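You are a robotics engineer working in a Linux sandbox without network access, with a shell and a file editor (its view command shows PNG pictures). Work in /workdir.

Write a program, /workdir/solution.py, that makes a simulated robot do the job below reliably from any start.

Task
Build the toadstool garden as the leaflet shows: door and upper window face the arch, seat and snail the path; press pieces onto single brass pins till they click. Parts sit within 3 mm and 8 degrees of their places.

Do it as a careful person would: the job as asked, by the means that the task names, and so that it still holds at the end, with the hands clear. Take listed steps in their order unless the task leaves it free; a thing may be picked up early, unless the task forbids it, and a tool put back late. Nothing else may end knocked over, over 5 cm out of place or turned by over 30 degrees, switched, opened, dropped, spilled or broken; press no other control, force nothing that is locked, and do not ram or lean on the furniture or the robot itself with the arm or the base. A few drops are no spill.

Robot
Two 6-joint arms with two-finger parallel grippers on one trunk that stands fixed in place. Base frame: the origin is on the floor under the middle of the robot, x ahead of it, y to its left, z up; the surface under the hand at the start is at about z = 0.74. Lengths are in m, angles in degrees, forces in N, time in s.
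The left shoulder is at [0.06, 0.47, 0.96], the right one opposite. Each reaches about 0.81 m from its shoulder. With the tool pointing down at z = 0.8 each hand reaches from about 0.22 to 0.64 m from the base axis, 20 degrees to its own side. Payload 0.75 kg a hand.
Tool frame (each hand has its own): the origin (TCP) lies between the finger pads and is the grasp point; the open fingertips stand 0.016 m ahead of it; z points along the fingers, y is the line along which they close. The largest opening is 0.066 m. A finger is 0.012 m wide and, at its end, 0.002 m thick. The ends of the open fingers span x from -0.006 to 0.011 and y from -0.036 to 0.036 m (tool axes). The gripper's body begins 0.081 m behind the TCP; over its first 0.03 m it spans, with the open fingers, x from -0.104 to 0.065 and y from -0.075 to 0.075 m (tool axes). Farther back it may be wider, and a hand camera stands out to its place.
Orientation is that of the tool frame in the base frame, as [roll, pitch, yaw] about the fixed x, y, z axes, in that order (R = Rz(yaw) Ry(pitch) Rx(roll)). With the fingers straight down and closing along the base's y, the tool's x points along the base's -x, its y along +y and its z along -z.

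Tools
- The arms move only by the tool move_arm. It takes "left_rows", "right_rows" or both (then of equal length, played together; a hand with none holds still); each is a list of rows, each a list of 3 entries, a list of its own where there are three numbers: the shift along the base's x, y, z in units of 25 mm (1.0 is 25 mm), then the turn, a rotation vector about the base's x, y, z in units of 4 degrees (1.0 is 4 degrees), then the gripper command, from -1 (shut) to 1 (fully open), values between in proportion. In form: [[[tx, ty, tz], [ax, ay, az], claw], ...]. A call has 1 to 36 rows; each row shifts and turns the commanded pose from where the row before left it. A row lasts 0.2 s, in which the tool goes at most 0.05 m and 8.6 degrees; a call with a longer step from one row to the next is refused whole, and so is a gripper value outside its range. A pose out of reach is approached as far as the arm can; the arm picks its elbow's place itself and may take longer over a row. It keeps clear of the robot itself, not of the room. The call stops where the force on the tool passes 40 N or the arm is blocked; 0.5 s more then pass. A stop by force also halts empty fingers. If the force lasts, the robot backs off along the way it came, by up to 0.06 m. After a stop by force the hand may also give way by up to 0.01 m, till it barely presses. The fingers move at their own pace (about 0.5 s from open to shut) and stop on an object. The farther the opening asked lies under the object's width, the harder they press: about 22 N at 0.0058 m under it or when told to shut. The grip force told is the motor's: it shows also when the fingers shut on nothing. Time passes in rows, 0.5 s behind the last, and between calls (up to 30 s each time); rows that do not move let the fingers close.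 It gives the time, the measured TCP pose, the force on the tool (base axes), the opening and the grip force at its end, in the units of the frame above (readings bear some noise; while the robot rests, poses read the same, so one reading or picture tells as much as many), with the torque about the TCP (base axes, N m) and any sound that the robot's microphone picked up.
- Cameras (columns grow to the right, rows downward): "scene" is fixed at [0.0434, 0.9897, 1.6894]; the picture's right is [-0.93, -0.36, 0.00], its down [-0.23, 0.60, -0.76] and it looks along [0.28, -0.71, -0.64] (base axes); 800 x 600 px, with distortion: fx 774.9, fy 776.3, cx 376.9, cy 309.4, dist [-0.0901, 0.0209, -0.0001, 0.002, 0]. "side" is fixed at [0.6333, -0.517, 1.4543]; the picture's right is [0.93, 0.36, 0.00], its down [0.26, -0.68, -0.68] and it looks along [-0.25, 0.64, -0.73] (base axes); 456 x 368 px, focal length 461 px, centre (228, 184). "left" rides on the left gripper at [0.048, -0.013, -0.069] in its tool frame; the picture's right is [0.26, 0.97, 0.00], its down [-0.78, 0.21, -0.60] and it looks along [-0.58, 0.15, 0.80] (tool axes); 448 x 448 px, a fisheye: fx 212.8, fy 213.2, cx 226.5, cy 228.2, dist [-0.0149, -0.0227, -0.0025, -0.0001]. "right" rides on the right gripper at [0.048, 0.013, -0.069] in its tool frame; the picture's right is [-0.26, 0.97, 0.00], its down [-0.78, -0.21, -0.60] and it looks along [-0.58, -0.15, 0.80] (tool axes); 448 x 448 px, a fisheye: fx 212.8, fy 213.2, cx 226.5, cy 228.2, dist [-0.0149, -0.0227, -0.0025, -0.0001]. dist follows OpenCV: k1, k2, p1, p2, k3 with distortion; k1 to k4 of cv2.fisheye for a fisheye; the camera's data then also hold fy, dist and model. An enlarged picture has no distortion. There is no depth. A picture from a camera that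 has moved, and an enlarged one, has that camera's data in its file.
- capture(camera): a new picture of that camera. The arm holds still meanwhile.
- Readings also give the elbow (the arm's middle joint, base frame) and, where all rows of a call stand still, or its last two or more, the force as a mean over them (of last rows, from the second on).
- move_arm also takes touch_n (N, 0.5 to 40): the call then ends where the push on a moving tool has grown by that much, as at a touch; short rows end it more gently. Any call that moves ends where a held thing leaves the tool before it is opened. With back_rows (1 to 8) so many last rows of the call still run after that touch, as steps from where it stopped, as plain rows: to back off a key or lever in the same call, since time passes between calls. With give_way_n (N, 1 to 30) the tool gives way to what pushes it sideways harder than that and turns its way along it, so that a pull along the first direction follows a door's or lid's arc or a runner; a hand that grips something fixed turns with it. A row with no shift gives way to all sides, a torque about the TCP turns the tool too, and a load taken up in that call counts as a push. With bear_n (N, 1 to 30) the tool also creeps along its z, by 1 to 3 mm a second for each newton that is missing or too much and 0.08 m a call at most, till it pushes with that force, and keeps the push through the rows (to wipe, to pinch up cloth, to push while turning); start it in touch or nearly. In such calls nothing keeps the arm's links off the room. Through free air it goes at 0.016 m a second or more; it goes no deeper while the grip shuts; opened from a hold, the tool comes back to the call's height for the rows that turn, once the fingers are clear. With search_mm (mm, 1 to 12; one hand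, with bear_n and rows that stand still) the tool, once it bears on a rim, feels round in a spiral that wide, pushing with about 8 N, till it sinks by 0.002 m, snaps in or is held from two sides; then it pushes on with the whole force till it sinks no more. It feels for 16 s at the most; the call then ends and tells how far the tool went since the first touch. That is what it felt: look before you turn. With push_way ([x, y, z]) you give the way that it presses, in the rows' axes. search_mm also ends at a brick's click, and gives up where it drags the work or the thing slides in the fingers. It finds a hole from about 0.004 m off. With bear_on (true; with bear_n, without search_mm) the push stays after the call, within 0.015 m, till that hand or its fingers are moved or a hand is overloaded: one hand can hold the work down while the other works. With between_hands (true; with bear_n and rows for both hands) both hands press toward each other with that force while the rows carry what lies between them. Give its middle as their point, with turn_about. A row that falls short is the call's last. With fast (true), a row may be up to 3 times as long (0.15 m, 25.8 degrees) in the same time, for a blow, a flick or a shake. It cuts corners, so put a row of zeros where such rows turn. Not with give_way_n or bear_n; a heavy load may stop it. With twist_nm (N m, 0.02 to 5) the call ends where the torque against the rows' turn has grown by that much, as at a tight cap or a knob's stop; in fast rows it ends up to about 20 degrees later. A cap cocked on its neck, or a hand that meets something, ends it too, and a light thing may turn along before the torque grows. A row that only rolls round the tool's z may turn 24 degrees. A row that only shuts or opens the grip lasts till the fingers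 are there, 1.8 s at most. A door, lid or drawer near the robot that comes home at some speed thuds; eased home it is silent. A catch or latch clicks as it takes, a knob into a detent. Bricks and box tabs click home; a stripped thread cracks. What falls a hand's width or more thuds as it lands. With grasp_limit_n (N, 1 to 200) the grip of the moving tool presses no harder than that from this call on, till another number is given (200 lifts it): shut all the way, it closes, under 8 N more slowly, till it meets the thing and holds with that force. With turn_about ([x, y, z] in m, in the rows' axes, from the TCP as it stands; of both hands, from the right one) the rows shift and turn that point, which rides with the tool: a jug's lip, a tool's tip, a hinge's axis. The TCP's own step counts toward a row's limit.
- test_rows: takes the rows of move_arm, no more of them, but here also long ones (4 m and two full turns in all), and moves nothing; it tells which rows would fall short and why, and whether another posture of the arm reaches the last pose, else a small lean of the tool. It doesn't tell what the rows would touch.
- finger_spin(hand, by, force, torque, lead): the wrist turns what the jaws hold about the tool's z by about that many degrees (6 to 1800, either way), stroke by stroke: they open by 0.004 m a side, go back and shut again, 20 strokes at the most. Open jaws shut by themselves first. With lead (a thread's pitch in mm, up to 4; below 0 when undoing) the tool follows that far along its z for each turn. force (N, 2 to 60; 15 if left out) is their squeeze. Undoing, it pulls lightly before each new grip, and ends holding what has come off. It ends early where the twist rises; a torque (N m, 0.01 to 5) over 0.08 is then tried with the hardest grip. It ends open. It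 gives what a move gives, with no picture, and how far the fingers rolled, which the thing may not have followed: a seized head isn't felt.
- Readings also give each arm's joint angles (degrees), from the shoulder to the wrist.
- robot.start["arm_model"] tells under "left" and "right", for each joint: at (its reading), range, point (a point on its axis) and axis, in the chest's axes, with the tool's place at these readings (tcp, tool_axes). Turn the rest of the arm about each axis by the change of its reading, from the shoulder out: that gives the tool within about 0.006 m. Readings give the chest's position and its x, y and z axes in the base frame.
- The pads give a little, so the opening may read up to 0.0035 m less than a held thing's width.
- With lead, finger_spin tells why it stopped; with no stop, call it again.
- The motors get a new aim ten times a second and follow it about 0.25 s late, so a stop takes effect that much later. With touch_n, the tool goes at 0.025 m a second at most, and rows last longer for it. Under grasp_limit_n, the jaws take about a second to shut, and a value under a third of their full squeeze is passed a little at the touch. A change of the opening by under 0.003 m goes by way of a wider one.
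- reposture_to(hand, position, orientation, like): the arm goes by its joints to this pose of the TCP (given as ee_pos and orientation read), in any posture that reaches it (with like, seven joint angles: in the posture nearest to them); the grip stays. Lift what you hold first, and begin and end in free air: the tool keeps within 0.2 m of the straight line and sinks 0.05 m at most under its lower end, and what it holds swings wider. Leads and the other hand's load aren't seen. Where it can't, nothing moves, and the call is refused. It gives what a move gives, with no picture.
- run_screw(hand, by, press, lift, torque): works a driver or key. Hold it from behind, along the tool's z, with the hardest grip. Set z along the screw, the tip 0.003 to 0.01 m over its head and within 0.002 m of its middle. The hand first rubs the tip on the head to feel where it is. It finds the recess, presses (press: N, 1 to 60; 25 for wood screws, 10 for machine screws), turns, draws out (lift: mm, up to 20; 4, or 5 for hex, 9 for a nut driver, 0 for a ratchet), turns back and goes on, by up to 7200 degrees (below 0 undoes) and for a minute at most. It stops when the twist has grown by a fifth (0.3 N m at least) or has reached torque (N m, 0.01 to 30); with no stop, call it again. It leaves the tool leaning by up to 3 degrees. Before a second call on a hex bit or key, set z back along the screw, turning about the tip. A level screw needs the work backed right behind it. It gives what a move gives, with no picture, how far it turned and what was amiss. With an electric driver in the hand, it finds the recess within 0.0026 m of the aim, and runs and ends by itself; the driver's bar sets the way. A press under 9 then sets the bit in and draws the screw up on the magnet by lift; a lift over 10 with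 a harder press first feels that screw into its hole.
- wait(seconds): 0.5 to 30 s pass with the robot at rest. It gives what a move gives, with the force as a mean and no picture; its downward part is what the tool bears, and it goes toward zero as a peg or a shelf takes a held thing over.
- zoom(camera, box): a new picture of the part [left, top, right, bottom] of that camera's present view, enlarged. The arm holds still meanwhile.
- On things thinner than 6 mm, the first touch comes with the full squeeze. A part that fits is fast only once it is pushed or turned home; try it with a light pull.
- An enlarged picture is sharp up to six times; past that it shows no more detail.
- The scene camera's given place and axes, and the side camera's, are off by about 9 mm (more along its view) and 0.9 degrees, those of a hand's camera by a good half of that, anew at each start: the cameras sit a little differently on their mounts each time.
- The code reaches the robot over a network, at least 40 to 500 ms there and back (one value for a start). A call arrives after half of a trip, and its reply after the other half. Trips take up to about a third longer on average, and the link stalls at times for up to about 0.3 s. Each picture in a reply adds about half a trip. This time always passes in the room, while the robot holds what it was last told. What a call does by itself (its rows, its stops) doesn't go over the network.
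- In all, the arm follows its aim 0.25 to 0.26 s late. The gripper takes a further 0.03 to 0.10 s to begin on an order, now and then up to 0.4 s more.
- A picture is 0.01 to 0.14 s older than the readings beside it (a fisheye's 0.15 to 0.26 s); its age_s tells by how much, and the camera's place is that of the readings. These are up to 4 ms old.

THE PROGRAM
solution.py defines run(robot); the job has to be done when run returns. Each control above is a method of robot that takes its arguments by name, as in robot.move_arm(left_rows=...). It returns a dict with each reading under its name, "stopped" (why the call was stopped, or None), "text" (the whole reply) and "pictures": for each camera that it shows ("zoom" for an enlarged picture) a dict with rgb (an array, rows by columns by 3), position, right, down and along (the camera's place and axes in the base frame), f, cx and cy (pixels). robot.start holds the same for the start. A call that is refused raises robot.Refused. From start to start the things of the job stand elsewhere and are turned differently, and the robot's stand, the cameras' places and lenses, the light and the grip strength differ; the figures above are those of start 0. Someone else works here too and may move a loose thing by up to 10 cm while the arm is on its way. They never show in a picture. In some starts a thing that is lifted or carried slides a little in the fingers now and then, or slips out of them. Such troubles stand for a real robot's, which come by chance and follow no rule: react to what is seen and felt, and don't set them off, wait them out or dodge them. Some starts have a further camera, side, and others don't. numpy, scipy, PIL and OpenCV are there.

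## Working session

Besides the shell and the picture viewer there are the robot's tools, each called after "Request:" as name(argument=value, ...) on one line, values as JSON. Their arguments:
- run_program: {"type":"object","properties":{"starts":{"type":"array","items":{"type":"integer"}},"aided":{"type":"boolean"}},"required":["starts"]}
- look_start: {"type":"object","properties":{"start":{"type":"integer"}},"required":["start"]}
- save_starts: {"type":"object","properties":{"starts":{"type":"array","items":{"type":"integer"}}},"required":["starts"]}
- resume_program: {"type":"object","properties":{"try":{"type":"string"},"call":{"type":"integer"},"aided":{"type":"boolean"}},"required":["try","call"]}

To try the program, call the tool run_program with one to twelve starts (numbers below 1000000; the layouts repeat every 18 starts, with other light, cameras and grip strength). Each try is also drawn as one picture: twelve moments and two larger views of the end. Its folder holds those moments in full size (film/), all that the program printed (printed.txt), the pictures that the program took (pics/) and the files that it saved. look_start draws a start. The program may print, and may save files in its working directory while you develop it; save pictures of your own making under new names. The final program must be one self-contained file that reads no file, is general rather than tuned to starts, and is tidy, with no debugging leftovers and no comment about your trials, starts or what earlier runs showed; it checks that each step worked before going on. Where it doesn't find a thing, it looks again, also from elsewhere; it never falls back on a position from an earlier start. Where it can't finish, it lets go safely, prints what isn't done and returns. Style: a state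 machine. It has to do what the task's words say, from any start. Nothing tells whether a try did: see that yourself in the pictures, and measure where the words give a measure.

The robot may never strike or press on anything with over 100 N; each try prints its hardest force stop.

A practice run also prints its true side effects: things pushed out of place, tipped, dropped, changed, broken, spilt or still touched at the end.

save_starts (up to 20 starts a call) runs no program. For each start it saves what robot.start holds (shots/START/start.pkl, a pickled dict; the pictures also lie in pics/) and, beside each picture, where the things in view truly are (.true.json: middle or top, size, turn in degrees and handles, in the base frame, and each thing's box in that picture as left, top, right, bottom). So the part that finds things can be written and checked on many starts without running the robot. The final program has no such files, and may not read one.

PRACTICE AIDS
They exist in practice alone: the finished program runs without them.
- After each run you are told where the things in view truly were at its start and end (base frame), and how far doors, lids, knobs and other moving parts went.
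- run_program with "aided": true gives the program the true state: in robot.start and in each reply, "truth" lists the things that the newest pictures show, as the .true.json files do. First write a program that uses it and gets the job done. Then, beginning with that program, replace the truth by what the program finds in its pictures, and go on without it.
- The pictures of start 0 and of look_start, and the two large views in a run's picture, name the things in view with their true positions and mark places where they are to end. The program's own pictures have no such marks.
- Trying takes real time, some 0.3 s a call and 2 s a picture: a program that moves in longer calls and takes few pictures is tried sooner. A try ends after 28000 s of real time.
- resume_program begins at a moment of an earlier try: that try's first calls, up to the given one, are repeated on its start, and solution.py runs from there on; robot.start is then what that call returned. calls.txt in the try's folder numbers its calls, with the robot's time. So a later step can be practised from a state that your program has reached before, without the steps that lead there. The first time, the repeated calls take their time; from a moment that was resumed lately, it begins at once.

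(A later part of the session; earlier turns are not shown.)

```bash
cd /workdir && cat src/i_room.py src/k_job.py dev/x_try.py dev/hooks.py dev/build.py dev/rv.py
```

```text
# ---------------------------------------------------------------- room to move

PAD = np.array([4.2, 0, 10]) * MM   # the middle of the pads in the tool's frame
FINGER_SKIN = skin([Solid("black", finger_points(0)[0])], 4 * MM)
HAND_SKIN = skin([Solid("black", box(*sides)) for sides in (
    ((-24, 24), (-75, 75), (-72, -100)),     # rail
    ((20, 65), (-32, 32), (-69, -100)),      # hand camera
    ((-110, -20), (-24, 24), (-92, -135)),   # housing on the other side
    ((-38, 38), (-35, 35), (-100, -235)))], 10 * MM)


def hand_points(opening):
    finger = FINGER_SKIN + (0, opening / 2, 0)
    return np.vstack([finger, finger * (1, -1, 1), HAND_SKIN])


def cells_of(points):
    columns, rows = np.clip(((points[:, :2] - CORNER) / CELL).round().astype(int), 0, np.subtract(CELLS, 1)).T
    return rows, columns


def heights_of(point_sets):
    heights = np.zeros(CELLS[::-1], np.float32)
    for points in point_sets:
        np.maximum.at(heights, cells_of(points), points[:, 2].astype(np.float32))
    return cv2.morphologyEx(heights, cv2.MORPH_CLOSE, np.ones((3, 3)))


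class Room:
    """The heights of all that stands on the table, grown by one margin after another."""

    def __init__(self, heights, table):
        self.table = table
        layers = [heights]
        for k in range(7):
            layers.append(cv2.dilate(layers[-1], cv2.getStructuringElement(k % 2, (3, 3))) + 0.4 * CELL)
        self.layers = np.stack(layers, -1)
        self.skyline = cv2.dilate(np.maximum(heights, np.float32(table)), np.ones((25, 25))) + 0.018

    def clearance(self, points):
        """How far the points keep from everything; below zero if they touch."""
        if points[:, 2].min() < self.table + 0.5 * MM:
            return -CELL
        return CELL * (np.sum((points[:, 2:] > self.layers[cells_of(points)]).all(0)) - 1)

    def lift_needed(self, points):
        """How much the points must rise to pass over everything near them."""
        return np.max(self.skyline[cells_of(points)] - points[:, 2])


# ---------------------------------------------------------------- choosing grasps

TILTS = (0, 10, 20, 30, 40, 50)


@dataclass(eq=False)
class Grasp:
    arm: Arm
    grip: Grip
    tool: np.ndarray    # in the piece's frame
    cost: float

    def opening(self, margin):
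        return min(self.grip.span * MM + 2 * margin, FULL_OPENING)


def grasps_of(kind, arms):
    return [Grasp(arm, grip, pose(np.multiply(grip.spot, MM), hand_axes(heading * DEG, tilt * DEG)) @ pose(-PAD),
                  grip.cost + ((tilt - 10) / 25) ** 2)
            for arm in arms for grip in kind.grips for heading in grip.headings
            for tilt in TILTS if tilt <= grip.steepest]


class Planner:
    """Rates grasps by how easily the arm reaches them and how much room the hand has."""

    def __init__(self, room):
        self.room, self.known = room, {}

    def rate(self, grasp, place, margin):
        tool = place @ grasp.tool
        key = grasp.arm, grasp.opening(margin), (tool.round(4) + 0.0).tobytes()
            self.known[key] = self.rate_pose(grasp.arm, tool, grasp.opening(margin))

    def rate_pose(self, arm, tool, opening):
        stretch = max(arm.stretch(tool), arm.stretch(raised(tool, 0.03)))
        if stretch > LONGEST_REACH or not arm.reaches(tool):
            return math.inf
        clearance = self.room.clearance(apply(tool, hand_points(opening)))
        if clearance < 0:
            return math.inf
        joints = arm.inverse(tool)
        return (((0.01 - min(clearance, 0.01)) / 0.004) ** 2 + (max(stretch - 0.54, 0) / 0.035) ** 2
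                + (max(30 * DEG - joints[4], 0) / (10 * DEG)) ** 2 + (joints[5] / (150 * DEG)) ** 2)

    def picks(self, grasps, place):
        """(cost, grasp) for every grasp that can pick the piece up, best first."""
        rated = [(grasp.cost + self.rate(grasp, place, 4 * MM), grasp) for grasp in grasps]
        return sorted((entry for entry in rated if entry[0] < math.inf), key=lambda entry: entry[0])

    def best_drop(self, grasp, places):
        """(cost, place) of the best of these places to put the piece down."""
        return min(((self.rate(grasp, place, 2 * MM), place) for place in places), key=lambda entry: entry[0])

    def best_move(self, picks, places):
        """(cost, grasp, place) of the best way to bring a piece to one of these places."""
        best = math.inf, None, None
        for cost, grasp in picks:
            if cost < best[0]:
                more, place = self.best_drop(grasp, places)
                best = min(best, (cost + more, grasp, place), key=lambda entry: entry[0])
        return best


def alike(kind, place):
    """All poses in which the piece looks as it does in this one."""
    return [place @ upright(0, 0, 0, yaw) for yaw in np.arange(0, 359 * DEG, kind.period or 15 * DEG)]


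# ---------------------------------------------------------------- the job

TABLE_HEIGHT = 0.74
PARKED = np.array([5, -5, 95, 0, 85, 0]) * DEG
# Calibration views: towards the shoulder, across, distance; then turn, slant, dip and roll in degrees.
CALIBRATION_VIEWS = [
    (0.03, 0.04, 0.2, 50, 30, 8, 0), (0.03, 0, 0.36, 20, 56, 10, 0), (0.03, 0.02, 0.2, 0, 52, 10, 0),
    (0.05, 0, 0.19, -45, 40, 14, 0), (0.03, -0.04, 0.22, -80, 25, 5, 0), (0.05, 0, 0.36, -15, 40, 14, 20),
    (0.05, 0, 0.19, 0, 15, 10, 30), (-0.03, 0, 0.2, 0, 30, 16, -30), (0.05, 0, 0.22, 85, 25, 8, 0)]
SURVEY_SPOTS = [(0.32, 0.3), (0.33, 0.1), (0.34, -0.08), (0.5, -0.14), (0.5, 0.14),
                (0.66, -0.06), (0.67, 0.1), (0.65, 0.29), (0.49, 0.33)]


def play_in_fingers(tool, place, spread):
    """Covariance of a held piece's pose, from deviations in the tool's axes about the pads."""
    axes, lever = tool[:3, :3], place[:3, 3] - apply(tool, PAD)
    effect = np.block([[axes, np.cross(axes.T, lever).T], [np.zeros((3, 3)), axes]]) * spread
    return effect @ effect.T


class Job:
    """The state machine. Each state is a method that returns the next one."""

    def __init__(self, robot):
        self.arms = [Arm(robot, side) for side in ("left", "right")]
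        self.base = self.lawn = None
        self.table = TABLE_HEIGHT
        self.clutter = np.full(CELLS[::-1], TABLE_HEIGHT + 0.05, np.float32)
        self.loose, self.built = [], {}
        self.arm = self.piece = self.grasp = self.held = self.goal = self.item = None

    # ---- getting about

    def others(self):
        """All pieces but the one at hand."""
        built = [Piece(LEAFLET[item][0], self.base @ place) for item, place in self.built.items()]
        return [piece for piece in self.loose + built if piece is not self.piece]

    def room(self, *also):
        points = [apply(piece.place, piece.kind.skin) for piece in self.others() + list(also)]
        if self.base is not None:
            points.append(apply(self.base, BASE_SKIN))
        return Room(np.maximum(heights_of(points), self.clutter), self.table)

    def use(self, arm):
        """Parks the other arm if it is out."""
        if self.arm not in (None, arm):
            self.park()
        self.arm = arm

    def park(self):
        self.go(self.arm.forward(PARKED * (-self.arm.sign, 1, 1, 1, 1, 1)))
        self.arm = None

    def go(self, tool):
        if self.held is None:
            self.arm.travel(tool, self.room(*[self.piece] * (self.piece is not None)))
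        else:
            self.arm.travel(tool, self.room(), [apply(self.held, self.piece.kind.skin[::5])])

    def look(self, point, distance, half_angle, turn=0, slant=15, dip=12, roll=0):
        """A picture of a point from about the wished direction, or None if the arm cannot get there."""
        for share, extra in itertools.product((1, 0.75, 0.5, 0.25, 0), range(slant, 64, 3)):
            heading = self.arm.bearing(point) + share * turn * DEG
            tool = self.arm.viewpoint(point, distance, heading, extra * DEG, dip * DEG) @ upright(0, 0, 0, roll * DEG)
            if self.arm.reaches(tool) and tool[2, 3] > self.table + 0.095:
                self.go(tool)
                return self.arm.snap(point, half_angle * DEG)
        return None

    def nearest_arm(self, point):
        return min(self.arms, key=lambda arm: norm(point - arm.shoulder))

    # ---- states: getting to know the arms and the table

    def start(self):
        for arm in self.arms:
            arm.reposture(arm.forward(PARKED * (-arm.sign, 1, 1, 1, 1, 1)))
        return self.find_base

    def find_base(self):
        """Looks for the lawn and maps its grass."""
        height = TABLE_HEIGHT + LAWN_HEIGHT
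        for x, y in ((0.47, 0.03), (0.47, -0.15), (0.47, 0.2), (0.33, 0), (0.62, 0)):
            point = np.array([x, y, height])
            self.use(self.nearest_arm(point))
            wide = self.look(point, 0.38, 34)
            for patch in green_patches(wide, height) if wide else ():
                if self.map_lawn(patch[:3, 3]):
                    return self.calibrate
        raise Trouble("the garden base was not found")

    def whole_lawn(self, point):
        """A picture of the whole base, which also sets the camera's white balance."""
        picture = self.look(point, 0.32, 26)
        if picture is None or greenish(picture.rgb).mean() < 0.1:
            return None
        change = GRASS / np.median(picture.rgb[greenish(picture.rgb)], 0)
        self.arm.gain = self.arm.gain * change
        picture.rgb *= change.astype(np.float32)
        return picture

    def map_lawn(self, point):
        self.use(self.nearest_arm(point))
        picture = self.whole_lawn(point)
        for patch in green_patches(picture, point[2]) if picture else ():
            rough = fit_shape([picture], LAWN, patch, FREE, (24, 12, 6, 3)).place
            fit = max((fit_shape([picture], BASE, rough @ upright(0, 0, 0, yaw), FREE, (4, 3, 2, 2))
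                       for yaw in (0, math.pi)), key=lambda fit: fit.support)
            log('ref', fit.support)  # DEV
            if fit.support > 0.55:
                self.lawn = Lawn(picture, fit.place)
                self.base = upright(*fit.place[:2, 3], point[2], yaw_of(fit.place))
                return True
        return False

    def calibrate(self):
        """Looks at the lawn from many sides with each arm and fits the arms' errors."""
        sightings, seen, middle = [], self.base, self.base[:3, 3]
        for arm in sorted(self.arms, key=lambda arm: arm is not self.arm):
            self.use(arm)
            toward = rot((0, 0, arm.bearing(middle) + math.pi))
            for view in [None] + CALIBRATION_VIEWS:
                picture = (self.look(middle + toward @ (*view[:2], 0), view[2], min(22, 4.6 / view[2]), *view[3:])
                           if view else self.whole_lawn(middle))
                found = picture and self.lawn.locate(picture, seen)
                if found is not None:
                    seen = found
                    sightings.append((arm, arm.read_joints, inv(seen) @ picture.place))
        self.base, misfit = calibrate(sightings, self.base)
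        log('cal', misfit, len(sightings), self.base[:3, 3] / MM, yaw_of(self.base) / DEG)  # DEV
        keep('cal', self.base, {arm.side: (arm.offsets, arm.mount, arm.gain, arm.root) for arm in self.arms})  # DEV
        if misfit > 1.6 or len(sightings) < 16:
            for arm in self.arms:
                arm.offsets, arm.mount, arm.root = np.zeros(6), arm.told_mount, np.eye(4)
            raise Trouble("the views of the lawn do not agree")
        self.table = self.base[2, 3] - LAWN_HEIGHT
        return self.survey

    def survey(self):
        """Looks over the whole table and lists the loose pieces."""
        pictures = []
        for arm in sorted(self.arms, key=lambda arm: arm is not self.arm):
            self.use(arm)
            pictures += [self.look(np.array([x, y * arm.sign, self.table + 0.01]), 0.33, 24, slant=27)
                         for x, y in SURVEY_SPOTS]
        pictures = [picture for picture in pictures if picture]
        self.loose = []
        for kind in KINDS:
            count = sum(entry[0] is kind and item not in self.built for item, entry in enumerate(LEAFLET))
            for piece in find_standing(pictures, kind, self.table, count, self.others()):
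                if kind in (LOWER, UPPER):
                    piece.place, piece.turn_seen = turn_by_marks(pictures, kind, piece.place)
                self.loose.append(piece)
        self.clutter = self.clutter * 0
        log('survey', len(self.loose), [(p.kind.name, *(p.place[:2, 3] / MM).round().astype(int).tolist(), round(yaw_of(p.place) / DEG)) for p in self.loose])  # DEV
        keep('survey', [(p.kind.name, p.place) for p in self.loose])  # DEV
        return self.choose


def goal_of(job, item):
    k, x, y, z, yaw = LEAFLET[item]; return job.base @ upright(x * MM, y * MM, z * MM, yaw * DEG)
def held_fit(job, pic, spread, spans=(8, 4, 2, 2)):
    a = job.arm; place = a.tool @ job.held
    f = fit_shape([pic], job.piece.kind.shape, place, play_in_fingers(a.tool, place, spread * np.array([MM] * 3 + [DEG] * 3)), spans)
    keep('held', job.piece.kind.name, f.place)
    pad = lambda h: h @ pose(np.multiply(job.grasp.grip.spot, MM))
    log('  held', f.support, f.length, 'moved', six(gap(pad(job.held), pad(inv(a.tool) @ f.place))), 'open', a.opening / MM)
    job.held = inv(a.tool) @ f.place; return f
def pick(job):
    a, p, g = job.arm, job.piece, job.grasp; k = p.kind
    a.claw = 2 * g.opening(4 * MM) / FULL_OPENING - 1
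    tool = p.place @ g.tool; rise = k.height - g.grip.spot[2] * MM + 0.025
    job.go(a.within_reach(raised(tool, rise)))
    pic = a.snap(p.core, 20 * DEG)
    f = fit_shape([pic], k.shape, sweep([pic], k.shape, [p.place], 6 * MM), UPRIGHT * [1, 1, .5, 1, 1, .1 if k.period else 1e-4], (8, 4, 2, 2)); keep('look', k.name, f.place)
    log('  look', f.support, six(gap(p.place, f.place)))
    if f.support < 0.4: raise Trouble('not there')
    p.place = f.place; tool = p.place @ g.tool
    a.slide(a.within_reach(raised(tool, rise - 0.012))); a.slide(raised(tool, 0.005)); a.settle(tool, PAD, 0.8 * MM)
    before = a.tool; a.set_fingers(0); a.play([a.aim] * 2)
    log('  shut', a.opening / MM, a.reply[a.side + '_grip_force'], six(gap(before, a.tool)))
    job.held = inv(a.tool) @ p.place
    held_fit(job, a.snap(p.core, 22 * DEG), np.array([1.5, 1.5, 1.5, 2, 2, 2]))
    a.slide(a.within_reach(raised(a.tool, 0.025)))
    log('  lifted', a.opening / MM)
def lawn_fix(job, pic):
    b = job.lawn.locate(pic, job.base, np.array([20, 20, 1, .3, .3, 5]) * ([MM] * 3 + [DEG] * 3))
    log('  lawn', None if b is None else six(gap(job.base @ pose(apply(inv(job.base), job.goal[:3, 3])), b @ pose(apply(inv(job.base), job.goal[:3, 3])))))
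    return job.goal if b is None else b @ inv(job.base) @ job.goal
def say(a, tag, ref):
    r = a.reply; log('  ' + tag, 'foot', six(gap(ref, a.tool @ DEVS['job'].held)), 'F', np.array(r[a.side + '_ft_force']), 'open', a.opening / MM, r['stopped'], [l for l in r['text'].split('\n') if not l.startswith(('left_', 'right_', 'clock', 'chest'))])
def insert(job, goal):
    a, k = job.arm, job.piece.kind
    a.slide(raised(goal, -0.002) @ inv(job.held), 2 * MM); say(a, 'down', goal)
    a.play([a.aim] * 10, bear_n=10 if k.clicks else 4, push_way=[0, 0, -1]); say(a, 'bear', goal)
def place(job):
    a, k = job.arm, job.piece.kind; foot = lambda: job.held[:3, 3]
    job.go(a.within_reach(raised(job.goal, k.depth + 0.014) @ inv(job.held)))
    for h in (0.005, 0.003):
        pic = a.snap(apply(a.tool @ job.held, k.core / 2), 26 * DEG)
        held_fit(job, pic, np.array([1, .5, 1, 1, 3, 1.5])); goal = lawn_fix(job, pic)
        if not k.period:
            goal = goal @ upright(0, 0, 0, wrap(yaw_of(a.tool @ job.held) - yaw_of(goal)))
        a.settle(raised(goal, k.depth + h) @ inv(job.held), foot(), 0.4 * MM)
    insert(job, goal)
    pic = a.snap(apply(a.tool @ job.held, k.core / 2), 26 * DEG); held_fit(job, pic, np.array([1, .5, 1, 1, 3, 1.5]))
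    before = a.tool; a.set_fingers(job.grasp.opening(2 * MM)); log('  opened', six(gap(before, a.tool)))
    job.held = None; a.forget_aim()
    top = a.within_reach(raised(a.tool, k.height - job.grasp.grip.spot[2] * MM + 0.025)); a.slide(top); log('  left', six(gap(top, a.tool))); a.forget_aim()
    pic = a.snap(apply(goal, k.core), 22 * DEG); goal = lawn_fix(job, pic) if k.period else goal
    f = fit_shape([pic], k.shape, goal, np.array([1, 1, 5, 3, 3, 2 if k.period else .01]) * ([MM] * 3 + [DEG] * 3), (12, 6, 3, 2)); keep('check', k.name, f.place)
    log(' CHECK', k.name, f.support, six(gap(goal, f.place)))
def choose(job):
    DEVS['job'] = job
    for item, (k, *_) in enumerate(LEAFLET):
        best = (math.inf,)
        for p in [p for p in job.loose if p.kind is k]:
            job.piece = p; P = Planner(job.room()); m = P.best_move(P.picks(grasps_of(k, job.arms), p.place), alike(k, goal_of(job, item)))
            if m[0] < best[0]: best = (*m, p)
        job.piece = None
        if best[0] == math.inf: log('SKIP', k.name); continue
        _, job.grasp, job.goal, p = best; job.use(job.grasp.arm); job.piece = p
        t = job.grasp.tool; log('ITEM', item, k.name, job.arm.side, job.grasp.grip.spot, 'tilt', round(math.degrees(math.acos(-t[2, 2]))), 'cost', best[0])
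        try: pick(job); place(job)
        except Trouble as e:
            log('TROUBLE', e); job.piece = None
            if job.held is not None: return None
            continue
        job.loose.remove(p); job.built[item] = inv(job.base) @ job.goal; job.piece = None
    job.park()
Job.choose = choose
def plain_run(robot):
    state = Job(robot).start
    while state: state = state()

# ---------------------------------------------------------------- development hooks
import pickle, time, traceback
np.set_printoptions(precision=1, suppress=True, linewidth=200)
DEVS = dict(robot=None, shots=0, job=None)
def log(*a):
    if DEVS['robot'] is not None:
        with open('log.txt', 'a') as f: print(f"{DEVS['robot'].clock:.0f}/{DEVS['robot'].calls}", *[round(float(x), 2) if isinstance(x, (float, np.floating)) else x for x in a], file=f)
def keep_shot(arm, reply):
    if DEVS['robot'] is None: return
    d = dict(reply['pictures']['zoom']); d['rgb'] = cv2.imencode('.jpg', d['rgb'], [1, 97, cv2.IMWRITE_JPEG_SAMPLING_FACTOR, cv2.IMWRITE_JPEG_SAMPLING_FACTOR_444])[1]
    DEVS['shots'] += 1; log('   shot', DEVS['shots'] - 1)
    with open('shots.pkl', 'ab') as f: pickle.dump(dict(side=arm.side, data=d, q=arm.read_joints, opening=arm.opening, tool=arm.tool, mount=arm.mount, gain=arm.gain), f)
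def keep(tag, *a):
    if DEVS['robot'] is None: return
    with open('keep.pkl', 'ab') as f: pickle.dump((tag, DEVS['shots'] - 1, a), f)
class Rec:
    def __init__(s, robot): s._r = robot; s.start = robot.start; s.Refused = robot.Refused; s.clock = 0; s.calls = 0
    def __getattr__(s, name):
        def call(**kw):
            r = getattr(s._r, name)(**kw); s.clock = r.get('clock', s.clock); s.calls += 1
            with open('calls.pkl', 'ab') as f: pickle.dump((name, kw, {k: v for k, v in r.items() if k not in ('pictures', 'truth')}), f)
            return r
        return call
def six(step): return np.asarray(step) / ([MM] * 3 + [DEG] * 3)
plain_run = globals().get('run')
def run(robot):
    DEVS['robot'] = robot = Rec(robot); pickle.dump({k: v for k, v in robot.start.items() if k != 'pictures'} | {'pictures': {k: {a: b for a, b in v.items() if a != 'rgb'} for k, v in robot.start['pictures'].items()}}, open('start.pkl', 'wb'))
    try: plain_run(robot)
    except Exception: log(traceback.format_exc()); print(traceback.format_exc()[-400:])
    print('cpu', round(time.process_time()), 'shots', DEVS['shots'])
import glob,sys,os
os.chdir('/workdir')
core=''.join(open(f).read() for f in sorted(glob.glob('src/*.py')))
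dev=open('dev/hooks.py').read()
open('dev/core.py','w').write(core+dev)
if sys.argv[1:]==['final']:
    open('solution.py','w').write(''.join(l for l in core.splitlines(True) if not l.rstrip().endswith('# DEV')).rstrip('\n')+'\n')
elif len(sys.argv)>1:
    open('solution.py','w').write(core+dev+''.join('\n\n'+open(f).read() for f in sys.argv[1:] if f!='dev'))
"""run viewer: Run(n,start).pic(i), .sheet([...])"""
from t1 import *
import glob,os
def stream(p):
    out=[]
    if not os.path.exists(p): return out
    with open(p,'rb') as f:
        while True:
            try: out.append(pickle.load(f))
            except EOFError: return out
K={k.name:k for k in KINDS}
class Run:
    def __init__(s,n,start=None):
        s.dir=glob.glob(f'/workdir/runs/{n:03d}_start{"*" if start is None else start}')[0]; s.shots=stream(s.dir+'/shots.pkl'); s.keep=stream(s.dir+'/keep.pkl'); s.start=pickle.load(open(s.dir+'/start.pkl','rb'))
        s.A={k:Arm(types.SimpleNamespace(start=s.start),k) for k in('left','right')}
        for t,i,a in s.keep:
            if t=='cal':
                s.base=a[0]
                for k,v in a[1].items(): s.A[k].offsets,s.A[k].mount,s.A[k].gain,s.A[k].root=v
    def pic(s,i):
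        x=s.shots[i]; d=dict(x['data']); d['rgb']=cv2.imdecode(d['rgb'],1)
        return Picture(d,x['tool']@x['mount'],x['gain'],[Solid('black',apply(inv(x['mount']),p*MM)/MM) for p in finger_points(x['opening'])])
    def image(s,i,size=300,crop=1.0):
        p=s.pic(i); sc=2; im=cv2.resize((255*np.clip(p.rgb/240,0,1)**0.8).astype(np.uint8),None,fx=sc,fy=sc,interpolation=cv2.INTER_CUBIC); c=np.array([448,448])
        for t,j,a in s.keep:
            if j==i and len(a)==2 and isinstance(a[0],str):
                for q in ((trace(p,K[a[0]].shape,a[1],spacing=4).pixels+.5)*sc).astype(int): cv2.circle(im,tuple(q.tolist()),1 if crop<.7 else 2,(0,255,255),-1)
                c=(p.project(apply(a[1],(0,0,K[a[0]].height/2)))*sc).astype(int)
        h=int(448*crop); c=np.clip(c,h,896-h); im=cv2.resize(im[c[1]-h:c[1]+h,c[0]-h:c[0]+h],(size,size),interpolation=cv2.INTER_AREA)[::-1,::-1].copy()
        cv2.putText(im,str(i),(3,14),0,0.5,(255,255,0),1); return im
    def calls(s): return stream(s.dir+'/calls.pkl')
def sheet(n,start,idx,cols=5,size=300,crop=1.0):
    r=Run(n,start); show([r.image(i,size,crop) for i in idx],cols)
if __name__=='__main__':
    a=sys.argv; sheet(int(a[1]),int(a[2]),eval(a[3]),*[eval(x) for x in a[4:]])
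```

View /workdir/dev/leaf_full.png

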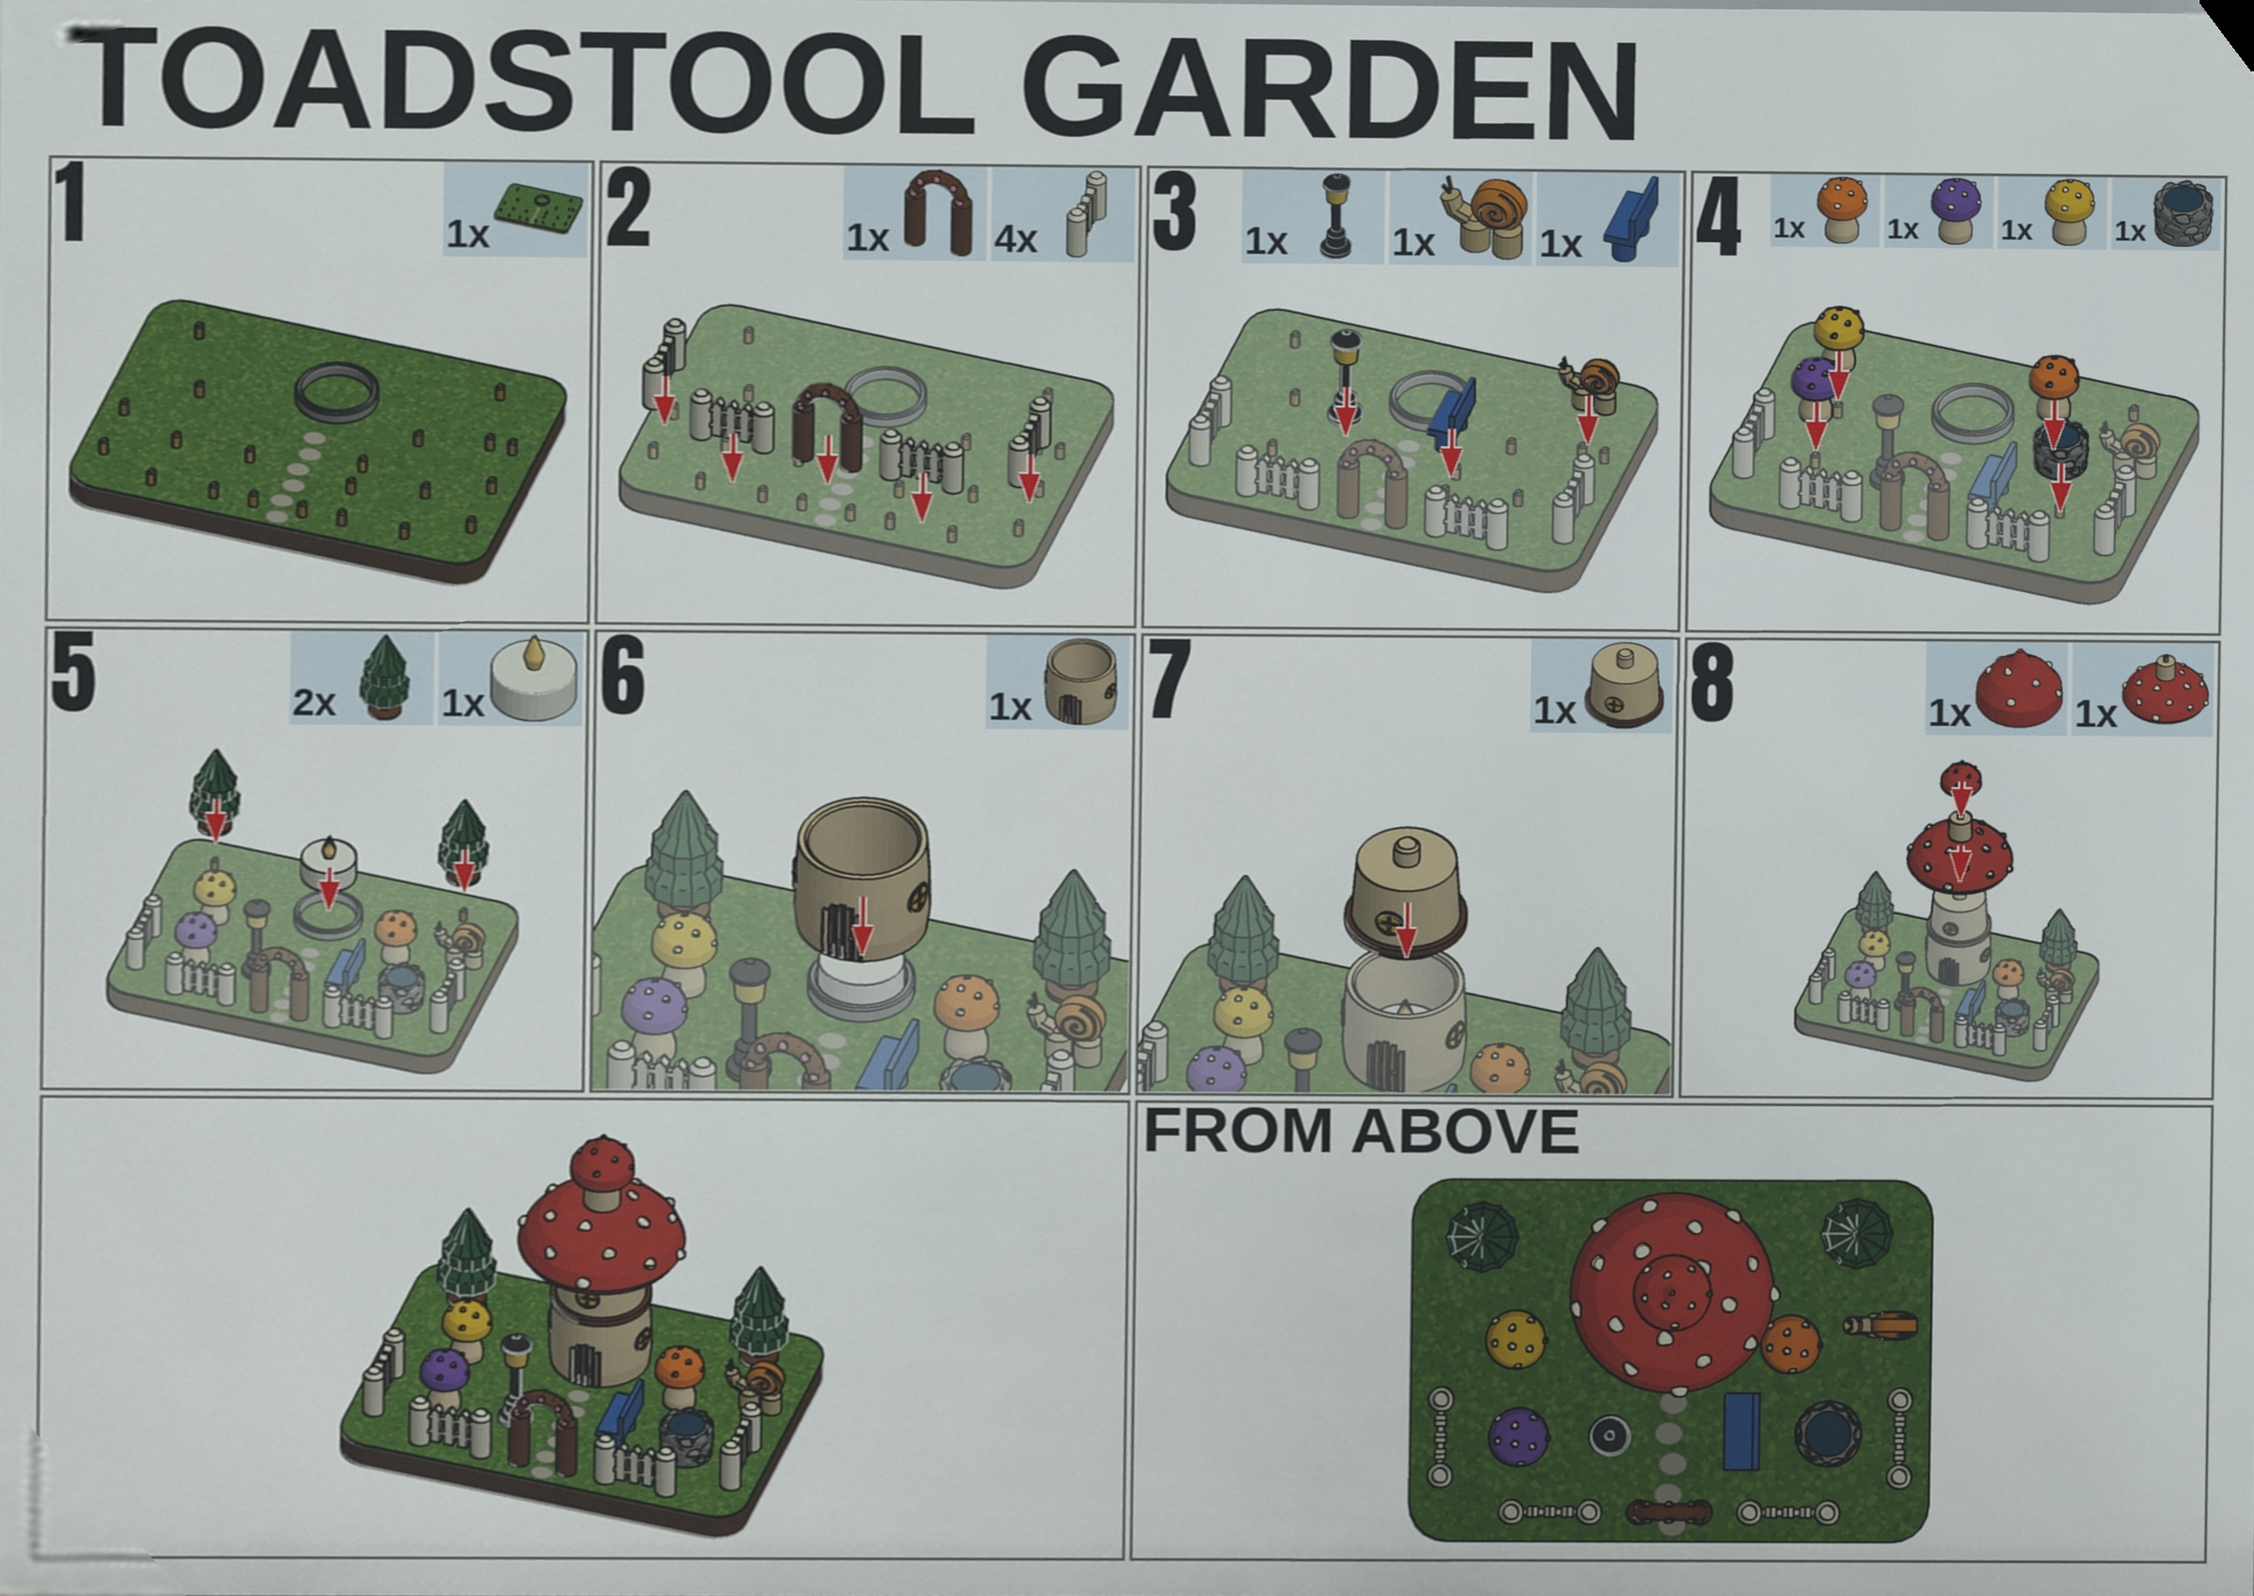

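```bash
cd /workdir && cat dev/x_jit.py dev/t1.py dev/mfit.py dev/plan.py dev/ed.py; ls runs; ls runs/014*
```

```text
def plain_run(robot):
    np.set_printoptions(precision=2)
    a = Arm(robot, 'right'); T = pose((0.45, -0.1, 0.88), hand_axes(40 * DEG, 20 * DEG)); a.reposture(T); R = {}
    def series(tag, steps, **o):
        out = []; q0 = a.read_joints
        for s in steps:
            rows = [[(np.array(x[:3]) / 25).tolist(), (np.array(x[3:]) / 4).tolist(), 1.0] for x in s]
            a.take(robot.move_arm(right_rows=rows, **o)); out.append((a.read_joints - q0) / DEG)
        R[tag] = np.array(out); log(tag, '\n', R[tag][:, [0, 3, 4, 5]].T)
    e = np.eye(6)
    series('tiny shift', [[e[0] * .01]] * 8); series('tiny turn', [[e[3] * .002]] * 8)
    series('to and fro 2mm', [[e[0] * 2], [e[0] * -2]] * 5); series('to and fro .2mm', [[e[0] * .2], [e[0] * -.2]] * 5)
    series('to and fro 1deg', [[e[3] * 1], [e[3] * -1]] * 5)
    series('ramp .3mm', [[e[2] * -.3]] * 14)
    series('8 rows', [[e[2] * -.5] * 8, [e[2] * .5] * 8] * 4)
    series('touch', [[e[2] * -2] * 2, [e[2] * 2] * 2] * 4, touch_n=20)
    series('fast', [[e[2] * -4], [e[2] * 4]] * 4, fast=True)
    series('give', [[e[2] * -2] * 2, [e[2] * 2] * 2] * 4, give_way_n=20)
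    series('about', [[e[2] * -4], [e[2] * 4]] * 4, turn_about=[0, 0, .1])
    series('bear', [[e[2] * 0]] * 6, bear_n=3, push_way=[0, 0, -1]); log(a.reply['text'])
import sys; sys.path.insert(0,'/workdir/dev')
from core import *
import pickle,time
np.set_printoptions(precision=2,suppress=True,linewidth=170)
def camplace(c):
    u,_,vt=np.linalg.svd(np.array([c['right'],c['down'],c['along']]).T); return pose(c['position'],u@vt)
def draw(pic,shape,place,others=(),scale=2,img=None,col=(0,255,255)):
    im=cv2.resize(np.clip(pic.rgb*1.25,0,255).astype(np.uint8),None,fx=scale,fy=scale,interpolation=cv2.INTER_CUBIC) if img is None else img
    o=trace(pic,shape,place,others,spacing=2)
    for p in ((o.pixels+0.5)*scale-0.5).round().astype(int): im[p[1],p[0]]=col
    return im
def show(ims,cols=3,name='v'):
    h=max(i.shape[0] for i in ims); w=max(i.shape[1] for i in ims)
    ims=[np.pad(i,((0,h-i.shape[0]),(0,w-i.shape[1]),(0,0))) for i in ims]
    ims+= [0*ims[0]]*(-len(ims)%cols)
    cv2.imwrite(f'/workdir/dev/{name}.png',np.vstack([np.hstack(ims[i:i+cols]) for i in range(0,len(ims),cols)])[...,::-1])
import types
def load(path):
    D=pickle.load(open(path,'rb')); A={}
    for side,v in D['arms'].items():
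        a=Arm(types.SimpleNamespace(start=D['start']),side); a.offsets,a.mount,a.gain=v[:3]; A[side]=a
        if len(v)>3: a.root=v[3]
    if len(v)==3 and all('cam' in s for s in D['shots'][:1]):
        D['base'],D['rms']=calibrate([(A[s['side']],s['q'],s['cam']) for s in D['shots'] if 'cam' in s],upright(*D['base'][:2,3],0.758,yaw_of(D['base'])))
    for s in D['shots']:
        a=A[s['side']]; s['tool']=a.forward(s['q']+a.offsets)
        s['pic']=Picture(s['data'],s['tool']@a.mount,a.gain,[Solid('black',apply(inv(a.mount),p*MM)/MM) for p in finger_points(s['opening'])])
    D['A']=A; return D

def section(pic,place,axis,level,ur,vr,sc=4,grid=10,gamma=0.6,gain=1.0):
    """picture drawn on a plane of the frame; axis = normal (0: x -> u=y ; 1: y -> u=x; or a vector u), v = z up"""
    u=np.arange(ur[0],ur[1],1/sc); v=np.arange(vr[1],vr[0],-1/sc); U,V=np.meshgrid(u,v); L=np.full_like(U,level)
    P=np.stack([L,U,V] if axis==0 else [U,L,V] if axis==1 else [U,V,L],-1)*MM
    im=(255*np.clip(pic.colours_at(pic.project(apply(place,P)))*gain/255,0,1)**gamma).astype(np.uint8)
    ov=im.copy()
    for g in range(int(np.ceil(ur[0]/grid))*grid,ur[1],grid):
        x=int(round((g-ur[0])*sc)); cv2.line(ov,(x,0),(x,9999),(0,0,255) if g else (255,0,0),1); cv2.putText(im,str(g),(x+1,10),0,0.35,(0,0,0),1); cv2.putText(ov,str(g),(x+1,10),0,0.35,(0,0,0),1)
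    for g in range(int(np.ceil(vr[0]/grid))*grid,vr[1],grid):
        y=int(round((vr[1]-g)*sc)); cv2.line(ov,(0,y),(9999,y),(0,0,255) if g else (255,0,0),1); cv2.putText(im,str(g),(1,y-1),0,0.35,(0,0,0),1); cv2.putText(ov,str(g),(1,y-1),0,0.35,(0,0,0),1)
    return cv2.addWeighted(im,0.7,ov,0.3,0)
from t2 import *
def fence(p): return [('white',lathe([(p[0],0),(p[0],p[1]),(p[2],p[3])],x)) for x in(-18,18)]+[('white',np.r_[box((x-p[4],x+p[4]),(-p[5],p[5]),(p[6],p[7])),box((x,),(-p[5],p[5]),(p[8],))]) for x in(-p[9],0,p[9])]+[('white',box((-13,13),(-p[10],p[10]),(z-p[11],z+p[11]))) for z in p[12:14]]
def arch(p):
    a=np.linspace(0,math.pi,9); P=np.c_[14*np.cos(a),0*a,p[2]+p[4]*np.sin(a)]
    return [('brown',lathe([(p[0],0),(p[0],p[1]),(4.2,p[1]+p[5])],x)) for x in(-14,14)]+[('brown',rod(u,v,p[3])) for u,v in zip(P,P[1:])]
def seat(p): return [('blue',lathe([(p[0],0),(p[0],p[1]+1)],x)) for x in(-10,10)]+[('blue',box((-p[2],p[2]),(p[3],p[4]),(p[1],p[5]))),('blue',box((-p[2],p[2]),(p[6],p[4]),(p[5]-1,p[7])))]
def snail(p): return [('beige',lathe([(p[0],0),(p[0],p[1]),(p[2],p[3])],x)) for x in(-6.5,6.5)]+[('orange',np.r_[rod((p[4],-p[6],p[5]),(p[4],p[6],p[5]),p[7],24),rod((p[4],-p[8],p[5]),(p[4],p[8],p[5]),p[9],24)]),('beige',rod((p[10],0,p[11]),(p[12],0,p[13]),p[14])),('beige',rod((p[12],0,p[13]),(p[15],0,p[16]),p[17]))]
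def tea(p): return [('white',lathe([(p[0],0),(p[0],p[1]),(p[0]-0.8,p[1]+0.8)],sides=32)),('amber',lathe([(p[2],p[1]+1),(p[3],p[4]),(0.7,p[5])],sides=12))]
def cap(p): return [('red',lathe([(p[0],0),(p[1],3),(p[2],7),(p[3],12),(p[4],17),(p[5],21)],sides=32)),('red',lathe([(p[6],21),(0.8,p[7])],sides=12))]
def well(p): return [('grey',lathe([(p[0],0),(p[1],3),(p[1],p[2]-1.5),(p[0],p[2])])),('water',lathe([(p[3],p[4]-1),(p[3],p[4])]))]
def toad(p): return [('beige',lathe([(p[0],0),(p[1],4),(p[2],p[3])])),('yellow',lathe([(p[4],p[3]),(p[5],23),(p[6],27),(p[7],31),(p[8],34),(1,p[9])]))]
def tree(p): return [('brown',lathe([(p[0],0),(p[0],p[1]),(6,6)])),('brown',lathe([(6,6),(6,13)])),('fir',lathe([(p[2],p[3]),(p[2],p[4]),(p[5],32)],sides=20)),('fir',lathe([(p[6],p[7]),(p[6],p[8]),(p[9],48)],sides=20)),('fir',lathe([(p[10],p[11]),(1,p[12])],sides=20))]
def lamp(p): return [('black',lathe([(p[0],0),(p[0],p[1]),(p[2],p[3])])),('black',lathe([(p[2],p[3]),(p[2],p[4]),(p[5],p[6])])),('black',lathe([(p[5],p[6]),(p[5],p[7])])),('amber',lathe([(p[8],p[7]),(p[9],p[10])])),('black',lathe([(p[11],p[10]),(p[11],p[10]+1),(1,p[12])]))]
def lower(p): return [('beige',lathe([(p[0],0),(p[1],10),(p[2],25),(p[3],p[4])],sides=36))]
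def upper(p): return [('beige',lathe([(p[0],0),(p[0],p[1])],sides=36)),('brown',lathe([(p[2],p[1]),(p[2],p[3])],sides=36)),('beige',lathe([(p[4],p[3]),(p[5],p[6])],sides=36)),('beige',lathe([(p[7],p[6]),(p[7],p[8]-1.2),(p[7]-1.2,p[8])]))]
def roof(p): return [('red',lathe([(p[0],0),(p[1],3),(p[2],9),(p[3],16),(p[4],23),(p[5],29),(p[6],33),(9,p[7])],sides=40)),('beige',lathe([(p[8],p[7]),(p[9],p[10])])),('brass',lathe([(2.5,p[10]),(2.5,p[11]-1.2),(1.3,p[11])],sides=12))]
M=dict(fence=(fence,[5.8,27,3.5,30,2.5,2.5,2,25,28,8,1.5,1.5,9,20],[range(0,5),range(20,25)]),
 arch=(arch,[6,36,37,4,14,1],[range(25,28)]), seat=(seat,[5.7,12,18,-8,8,15.5,5,30],[range(28,31)]),
 snail=(snail,[5.8,10,4,13,3.5,21.5,3.5,10.5,5,9,-7,12,-14,17,3.8,-16,22,4],[range(31,33)]),
 tea=(tea,[18.5,15,3,4.3,22,34],[range(5,7)]), cap=(cap,[17.5,17.5,16.5,14,9.5,5,5,30],[(15,16,18,19)]),
 well=(well,[13.5,14.5,20,10.3,20.3],[(33,35,36,37)]), toad=(toad,[9,9,7,19,13,13.6,12.5,9.5,5.5,35.5],[range(38,43)]),
 tree=(tree,[10.5,2.5,16,13,18,9,13.5,29,33,7,9.5,47,66],[range(43,48)]), lamp=(lamp,[9.3,3,5.8,5,14,3,17,42,6,6.8,54,8.3,62],[range(48,53)]),
 lower=(lower,[27.5,28,27,26,46],[range(7,10)]), upper=(upper,[22.5,6,28.5,10,25.5,23.5,44,6,54],[range(10,13)]),
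 roof=(roof,[46,46,44,40,33,24,15,35,10,9.5,53,62],[range(13,15)]))
def mfit(fn,p0,groups,spans=(16,10,6,4,3,2),tilt=False,sp=1.5):
    """groups: list of (pictures, place)"""
    p0=np.array(p0,float); n=len(p0); pics=[(g,pic) for g,(ps,_) in enumerate(groups) for pic in ps]
    x=np.zeros(n+6*len(groups)+2*len(pics)); sig=np.r_[[sp]*n,np.tile([5,5,0.3,3 if tilt else .05,3 if tilt else .05,5],len(groups)),[0.3]*(2*len(pics))]
    def places(x):
        G=[nudged(groups[g][1],x[n+6*g:n+6*g+6]*([MM]*3+[DEG]*3)) for g in range(len(groups))]; sh=x[n+6*len(groups):].reshape(-1,2)*MM
        return [nudged(G[g],np.r_[pic.place[:3,:2]@s,0,0,0]) for (g,pic),s in zip(pics,sh)]
    for it,span in enumerate(spans):
        raw=fn(p0+x[:n]); shape=[Solid(c,P) for c,P in raw]; obs=[]
        for (g,pic),T in zip(pics,places(x)):
            o=trace(pic,shape,T); 
            if not len(o.points): obs.append(None); continue
            d,w=find_edges(pic,o,span)
            sup=np.array([np.abs((pic.project(apply(T,P*MM))@o.normals.T).max(0)-(o.pixels*o.normals).sum(1))+9*(o.colours!=c) for c,P in raw])
            obs.append((sup.argmin(0),o.normals,(o.pixels*o.normals).sum(1)+d,w))
        def res(x):
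            raw=fn(p0+x[:n]); out=[]
            for (g,pic),T,ob in zip(pics,places(x),obs):
                if ob is None: continue
                j,nn,t,w=ob; r=np.zeros(len(j))
                for k in np.unique(j): r[j==k]=(pic.project(apply(T,raw[k][1]*MM))@nn[j==k].T).max(0)-t[j==k]
                out.append(r)
            return np.concatenate(out)
        w=np.concatenate([o[3] for o in obs if o is not None]); s=sig.copy()
        if it<1: s[:n]=0.05
        r=res(x); J=np.array([(res(x+e*0.02)-r)/0.02 for e in np.eye(len(x))]).T; dx=0*x
        for width in (span/2,span/3,span/4,span/4):
            W=w/(width**2+(r+J@dx)**2)/3; H=J.T@(J*W[:,None])+np.diag(s**-2.); dx=-np.linalg.solve(H,J.T@(W*r)+x/s**2)
        x=x+dx
    return p0+x[:n],np.sqrt(np.diag(np.linalg.inv(H)))[:n],places(x),[p for _,p in pics],np.median(np.abs(r))
if __name__=='__main__':
    out={}; ims=[]
    for k in sys.argv[1:] or M:
        fn,p0,gs=M[k]; G=[]
        for g in gs:
            g=list(g); T=guess(S[g[0]])
            if k=='snail': T=T@upright(0.004,0,0)
            if k=='seat': T=T@upright(0,0,0,math.pi)
            f=fit_shape([S[i]['pic'] for i in g],[Solid(c,P) for c,P in fn(np.array(p0,float))],T,UPRIGHT*[1,1,1,1,1,.05],(50,30,20,10))
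            G.append(([S[i]['pic'] for i in g],f.place))
        p,sd,Ts,pics,e=mfit(fn,p0,G); print(k,round(e,2),' '.join(f'{a:.1f}'+('?' if b>0.25 else '') for a,b in zip(p,sd)),'z',round((Ts[0][2,3]-D['base'][2,3]+0.018)*1000,1))
        out[k]=(p,Ts,[i for g in gs for i in g]); sh=[Solid(c,P) for c,P in fn(p)]
        ims+=[draw(pic,sh,T,scale=1)[::-1,::-1] for pic,T in list(zip(pics,Ts))[-2:]]
    show([cv2.resize(i,(300,300),interpolation=cv2.INTER_AREA) for i in ims],7); pickle.dump(out,open('/workdir/dev/mfit.pkl','wb'))
from det import *
import json
BASE_SKIN=skin(BASE,1.5*MM)
for s in map(int,sys.argv[1:]):
    st=pickle.load(open(f'/workdir/shots/{s}/start.pkl','rb')); arms=[Arm(types.SimpleNamespace(start=st),k) for k in('left','right')]
    T={}
    for f in glob.glob(f'/workdir/shots/{s}/**/*.true.json',recursive=True):
        t=json.load(open(f)); t=t['things'] if isinstance(t,dict) else t
        for x in t: T[tuple(x['centre'])]=x
    b=[x for x in T.values() if x['name']=='garden base'][0]; base=upright(*b['centre'][:2],0.758,b['yaw']*DEG)
    loose=[Piece(NAMES[x['name']],upright(*x['centre'][:2],0.74,x['yaw']*DEG)) for x in T.values() if x['name'] in NAMES]; built=[]; out=[]; t0=time.time()
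    for k,x,y,z,yaw in LEAFLET:
        goal=base@upright(x*MM,y*MM,z*MM,yaw*DEG); G=grasps_of(k,arms); best=None
        cands=[p for p in loose if p.kind is k] or [None]
        for p in cands:
            P=Planner(Room(heights_of([apply(base,BASE_SKIN)]+[apply(q.place,q.kind.skin) for q in loose+built if q is not p]),0.74))
            pk=P.picks(G,p.place) if p else []; m=P.best_move(pk,alike(k,goal)); d=P.best_move([(g.cost,g) for g in G],alike(k,goal))
            if best is None or m[0]<best[0][0]: best=(m,p,pk,d)
        m,p,pk,d=best; f=lambda c:'--' if c==math.inf else f'{c:.0f}'
        out.append(k.name[:2]+(f(m[0]) if p and m[0]<1e9 else '('+(f(pk[0][0]) if pk else '--' if p else '')+'+'+f(d[0])+')'))
        if p: loose.remove(p)
        built.append(Piece(k,goal))
    print(s,f'{time.time()-t0:.0f}s',' '.join(out))
class Ed:
    def __init__(s,p): s.p='/workdir/'+p; s.s=open(s.p).read()
    def __enter__(s): return s
    def __call__(s,a,b):
        assert s.s.count(a)==1,(s.s.count(a),a); s.s=s.s.replace(a,b)
    def cut(s,a,b,new):
        i=s.s.index(a); j=len(s.s) if b is None else s.s.index(b,i); s.s=s.s[:i]+new+s.s[j:]
    def __exit__(s,t,*a):
        if t is None: open(s.p,'w').write(s.s)
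002_start4
003_start0
004_start0
004_start10
005_start18
005_start19
005_start20
005_start21
005_start22
005_start23
006_start18
006_start19
007_start18
008_start0
008_start1
009_start0
009_start1
010_start0
011_start2
011_start3
011_start4
011_start5
011_start6
011_start7
012_start14
013_start14
014_start14
calls.pkl
calls.txt
film
film.png
log.txt
pics
printed.txt
solution.py
start.pkl
```

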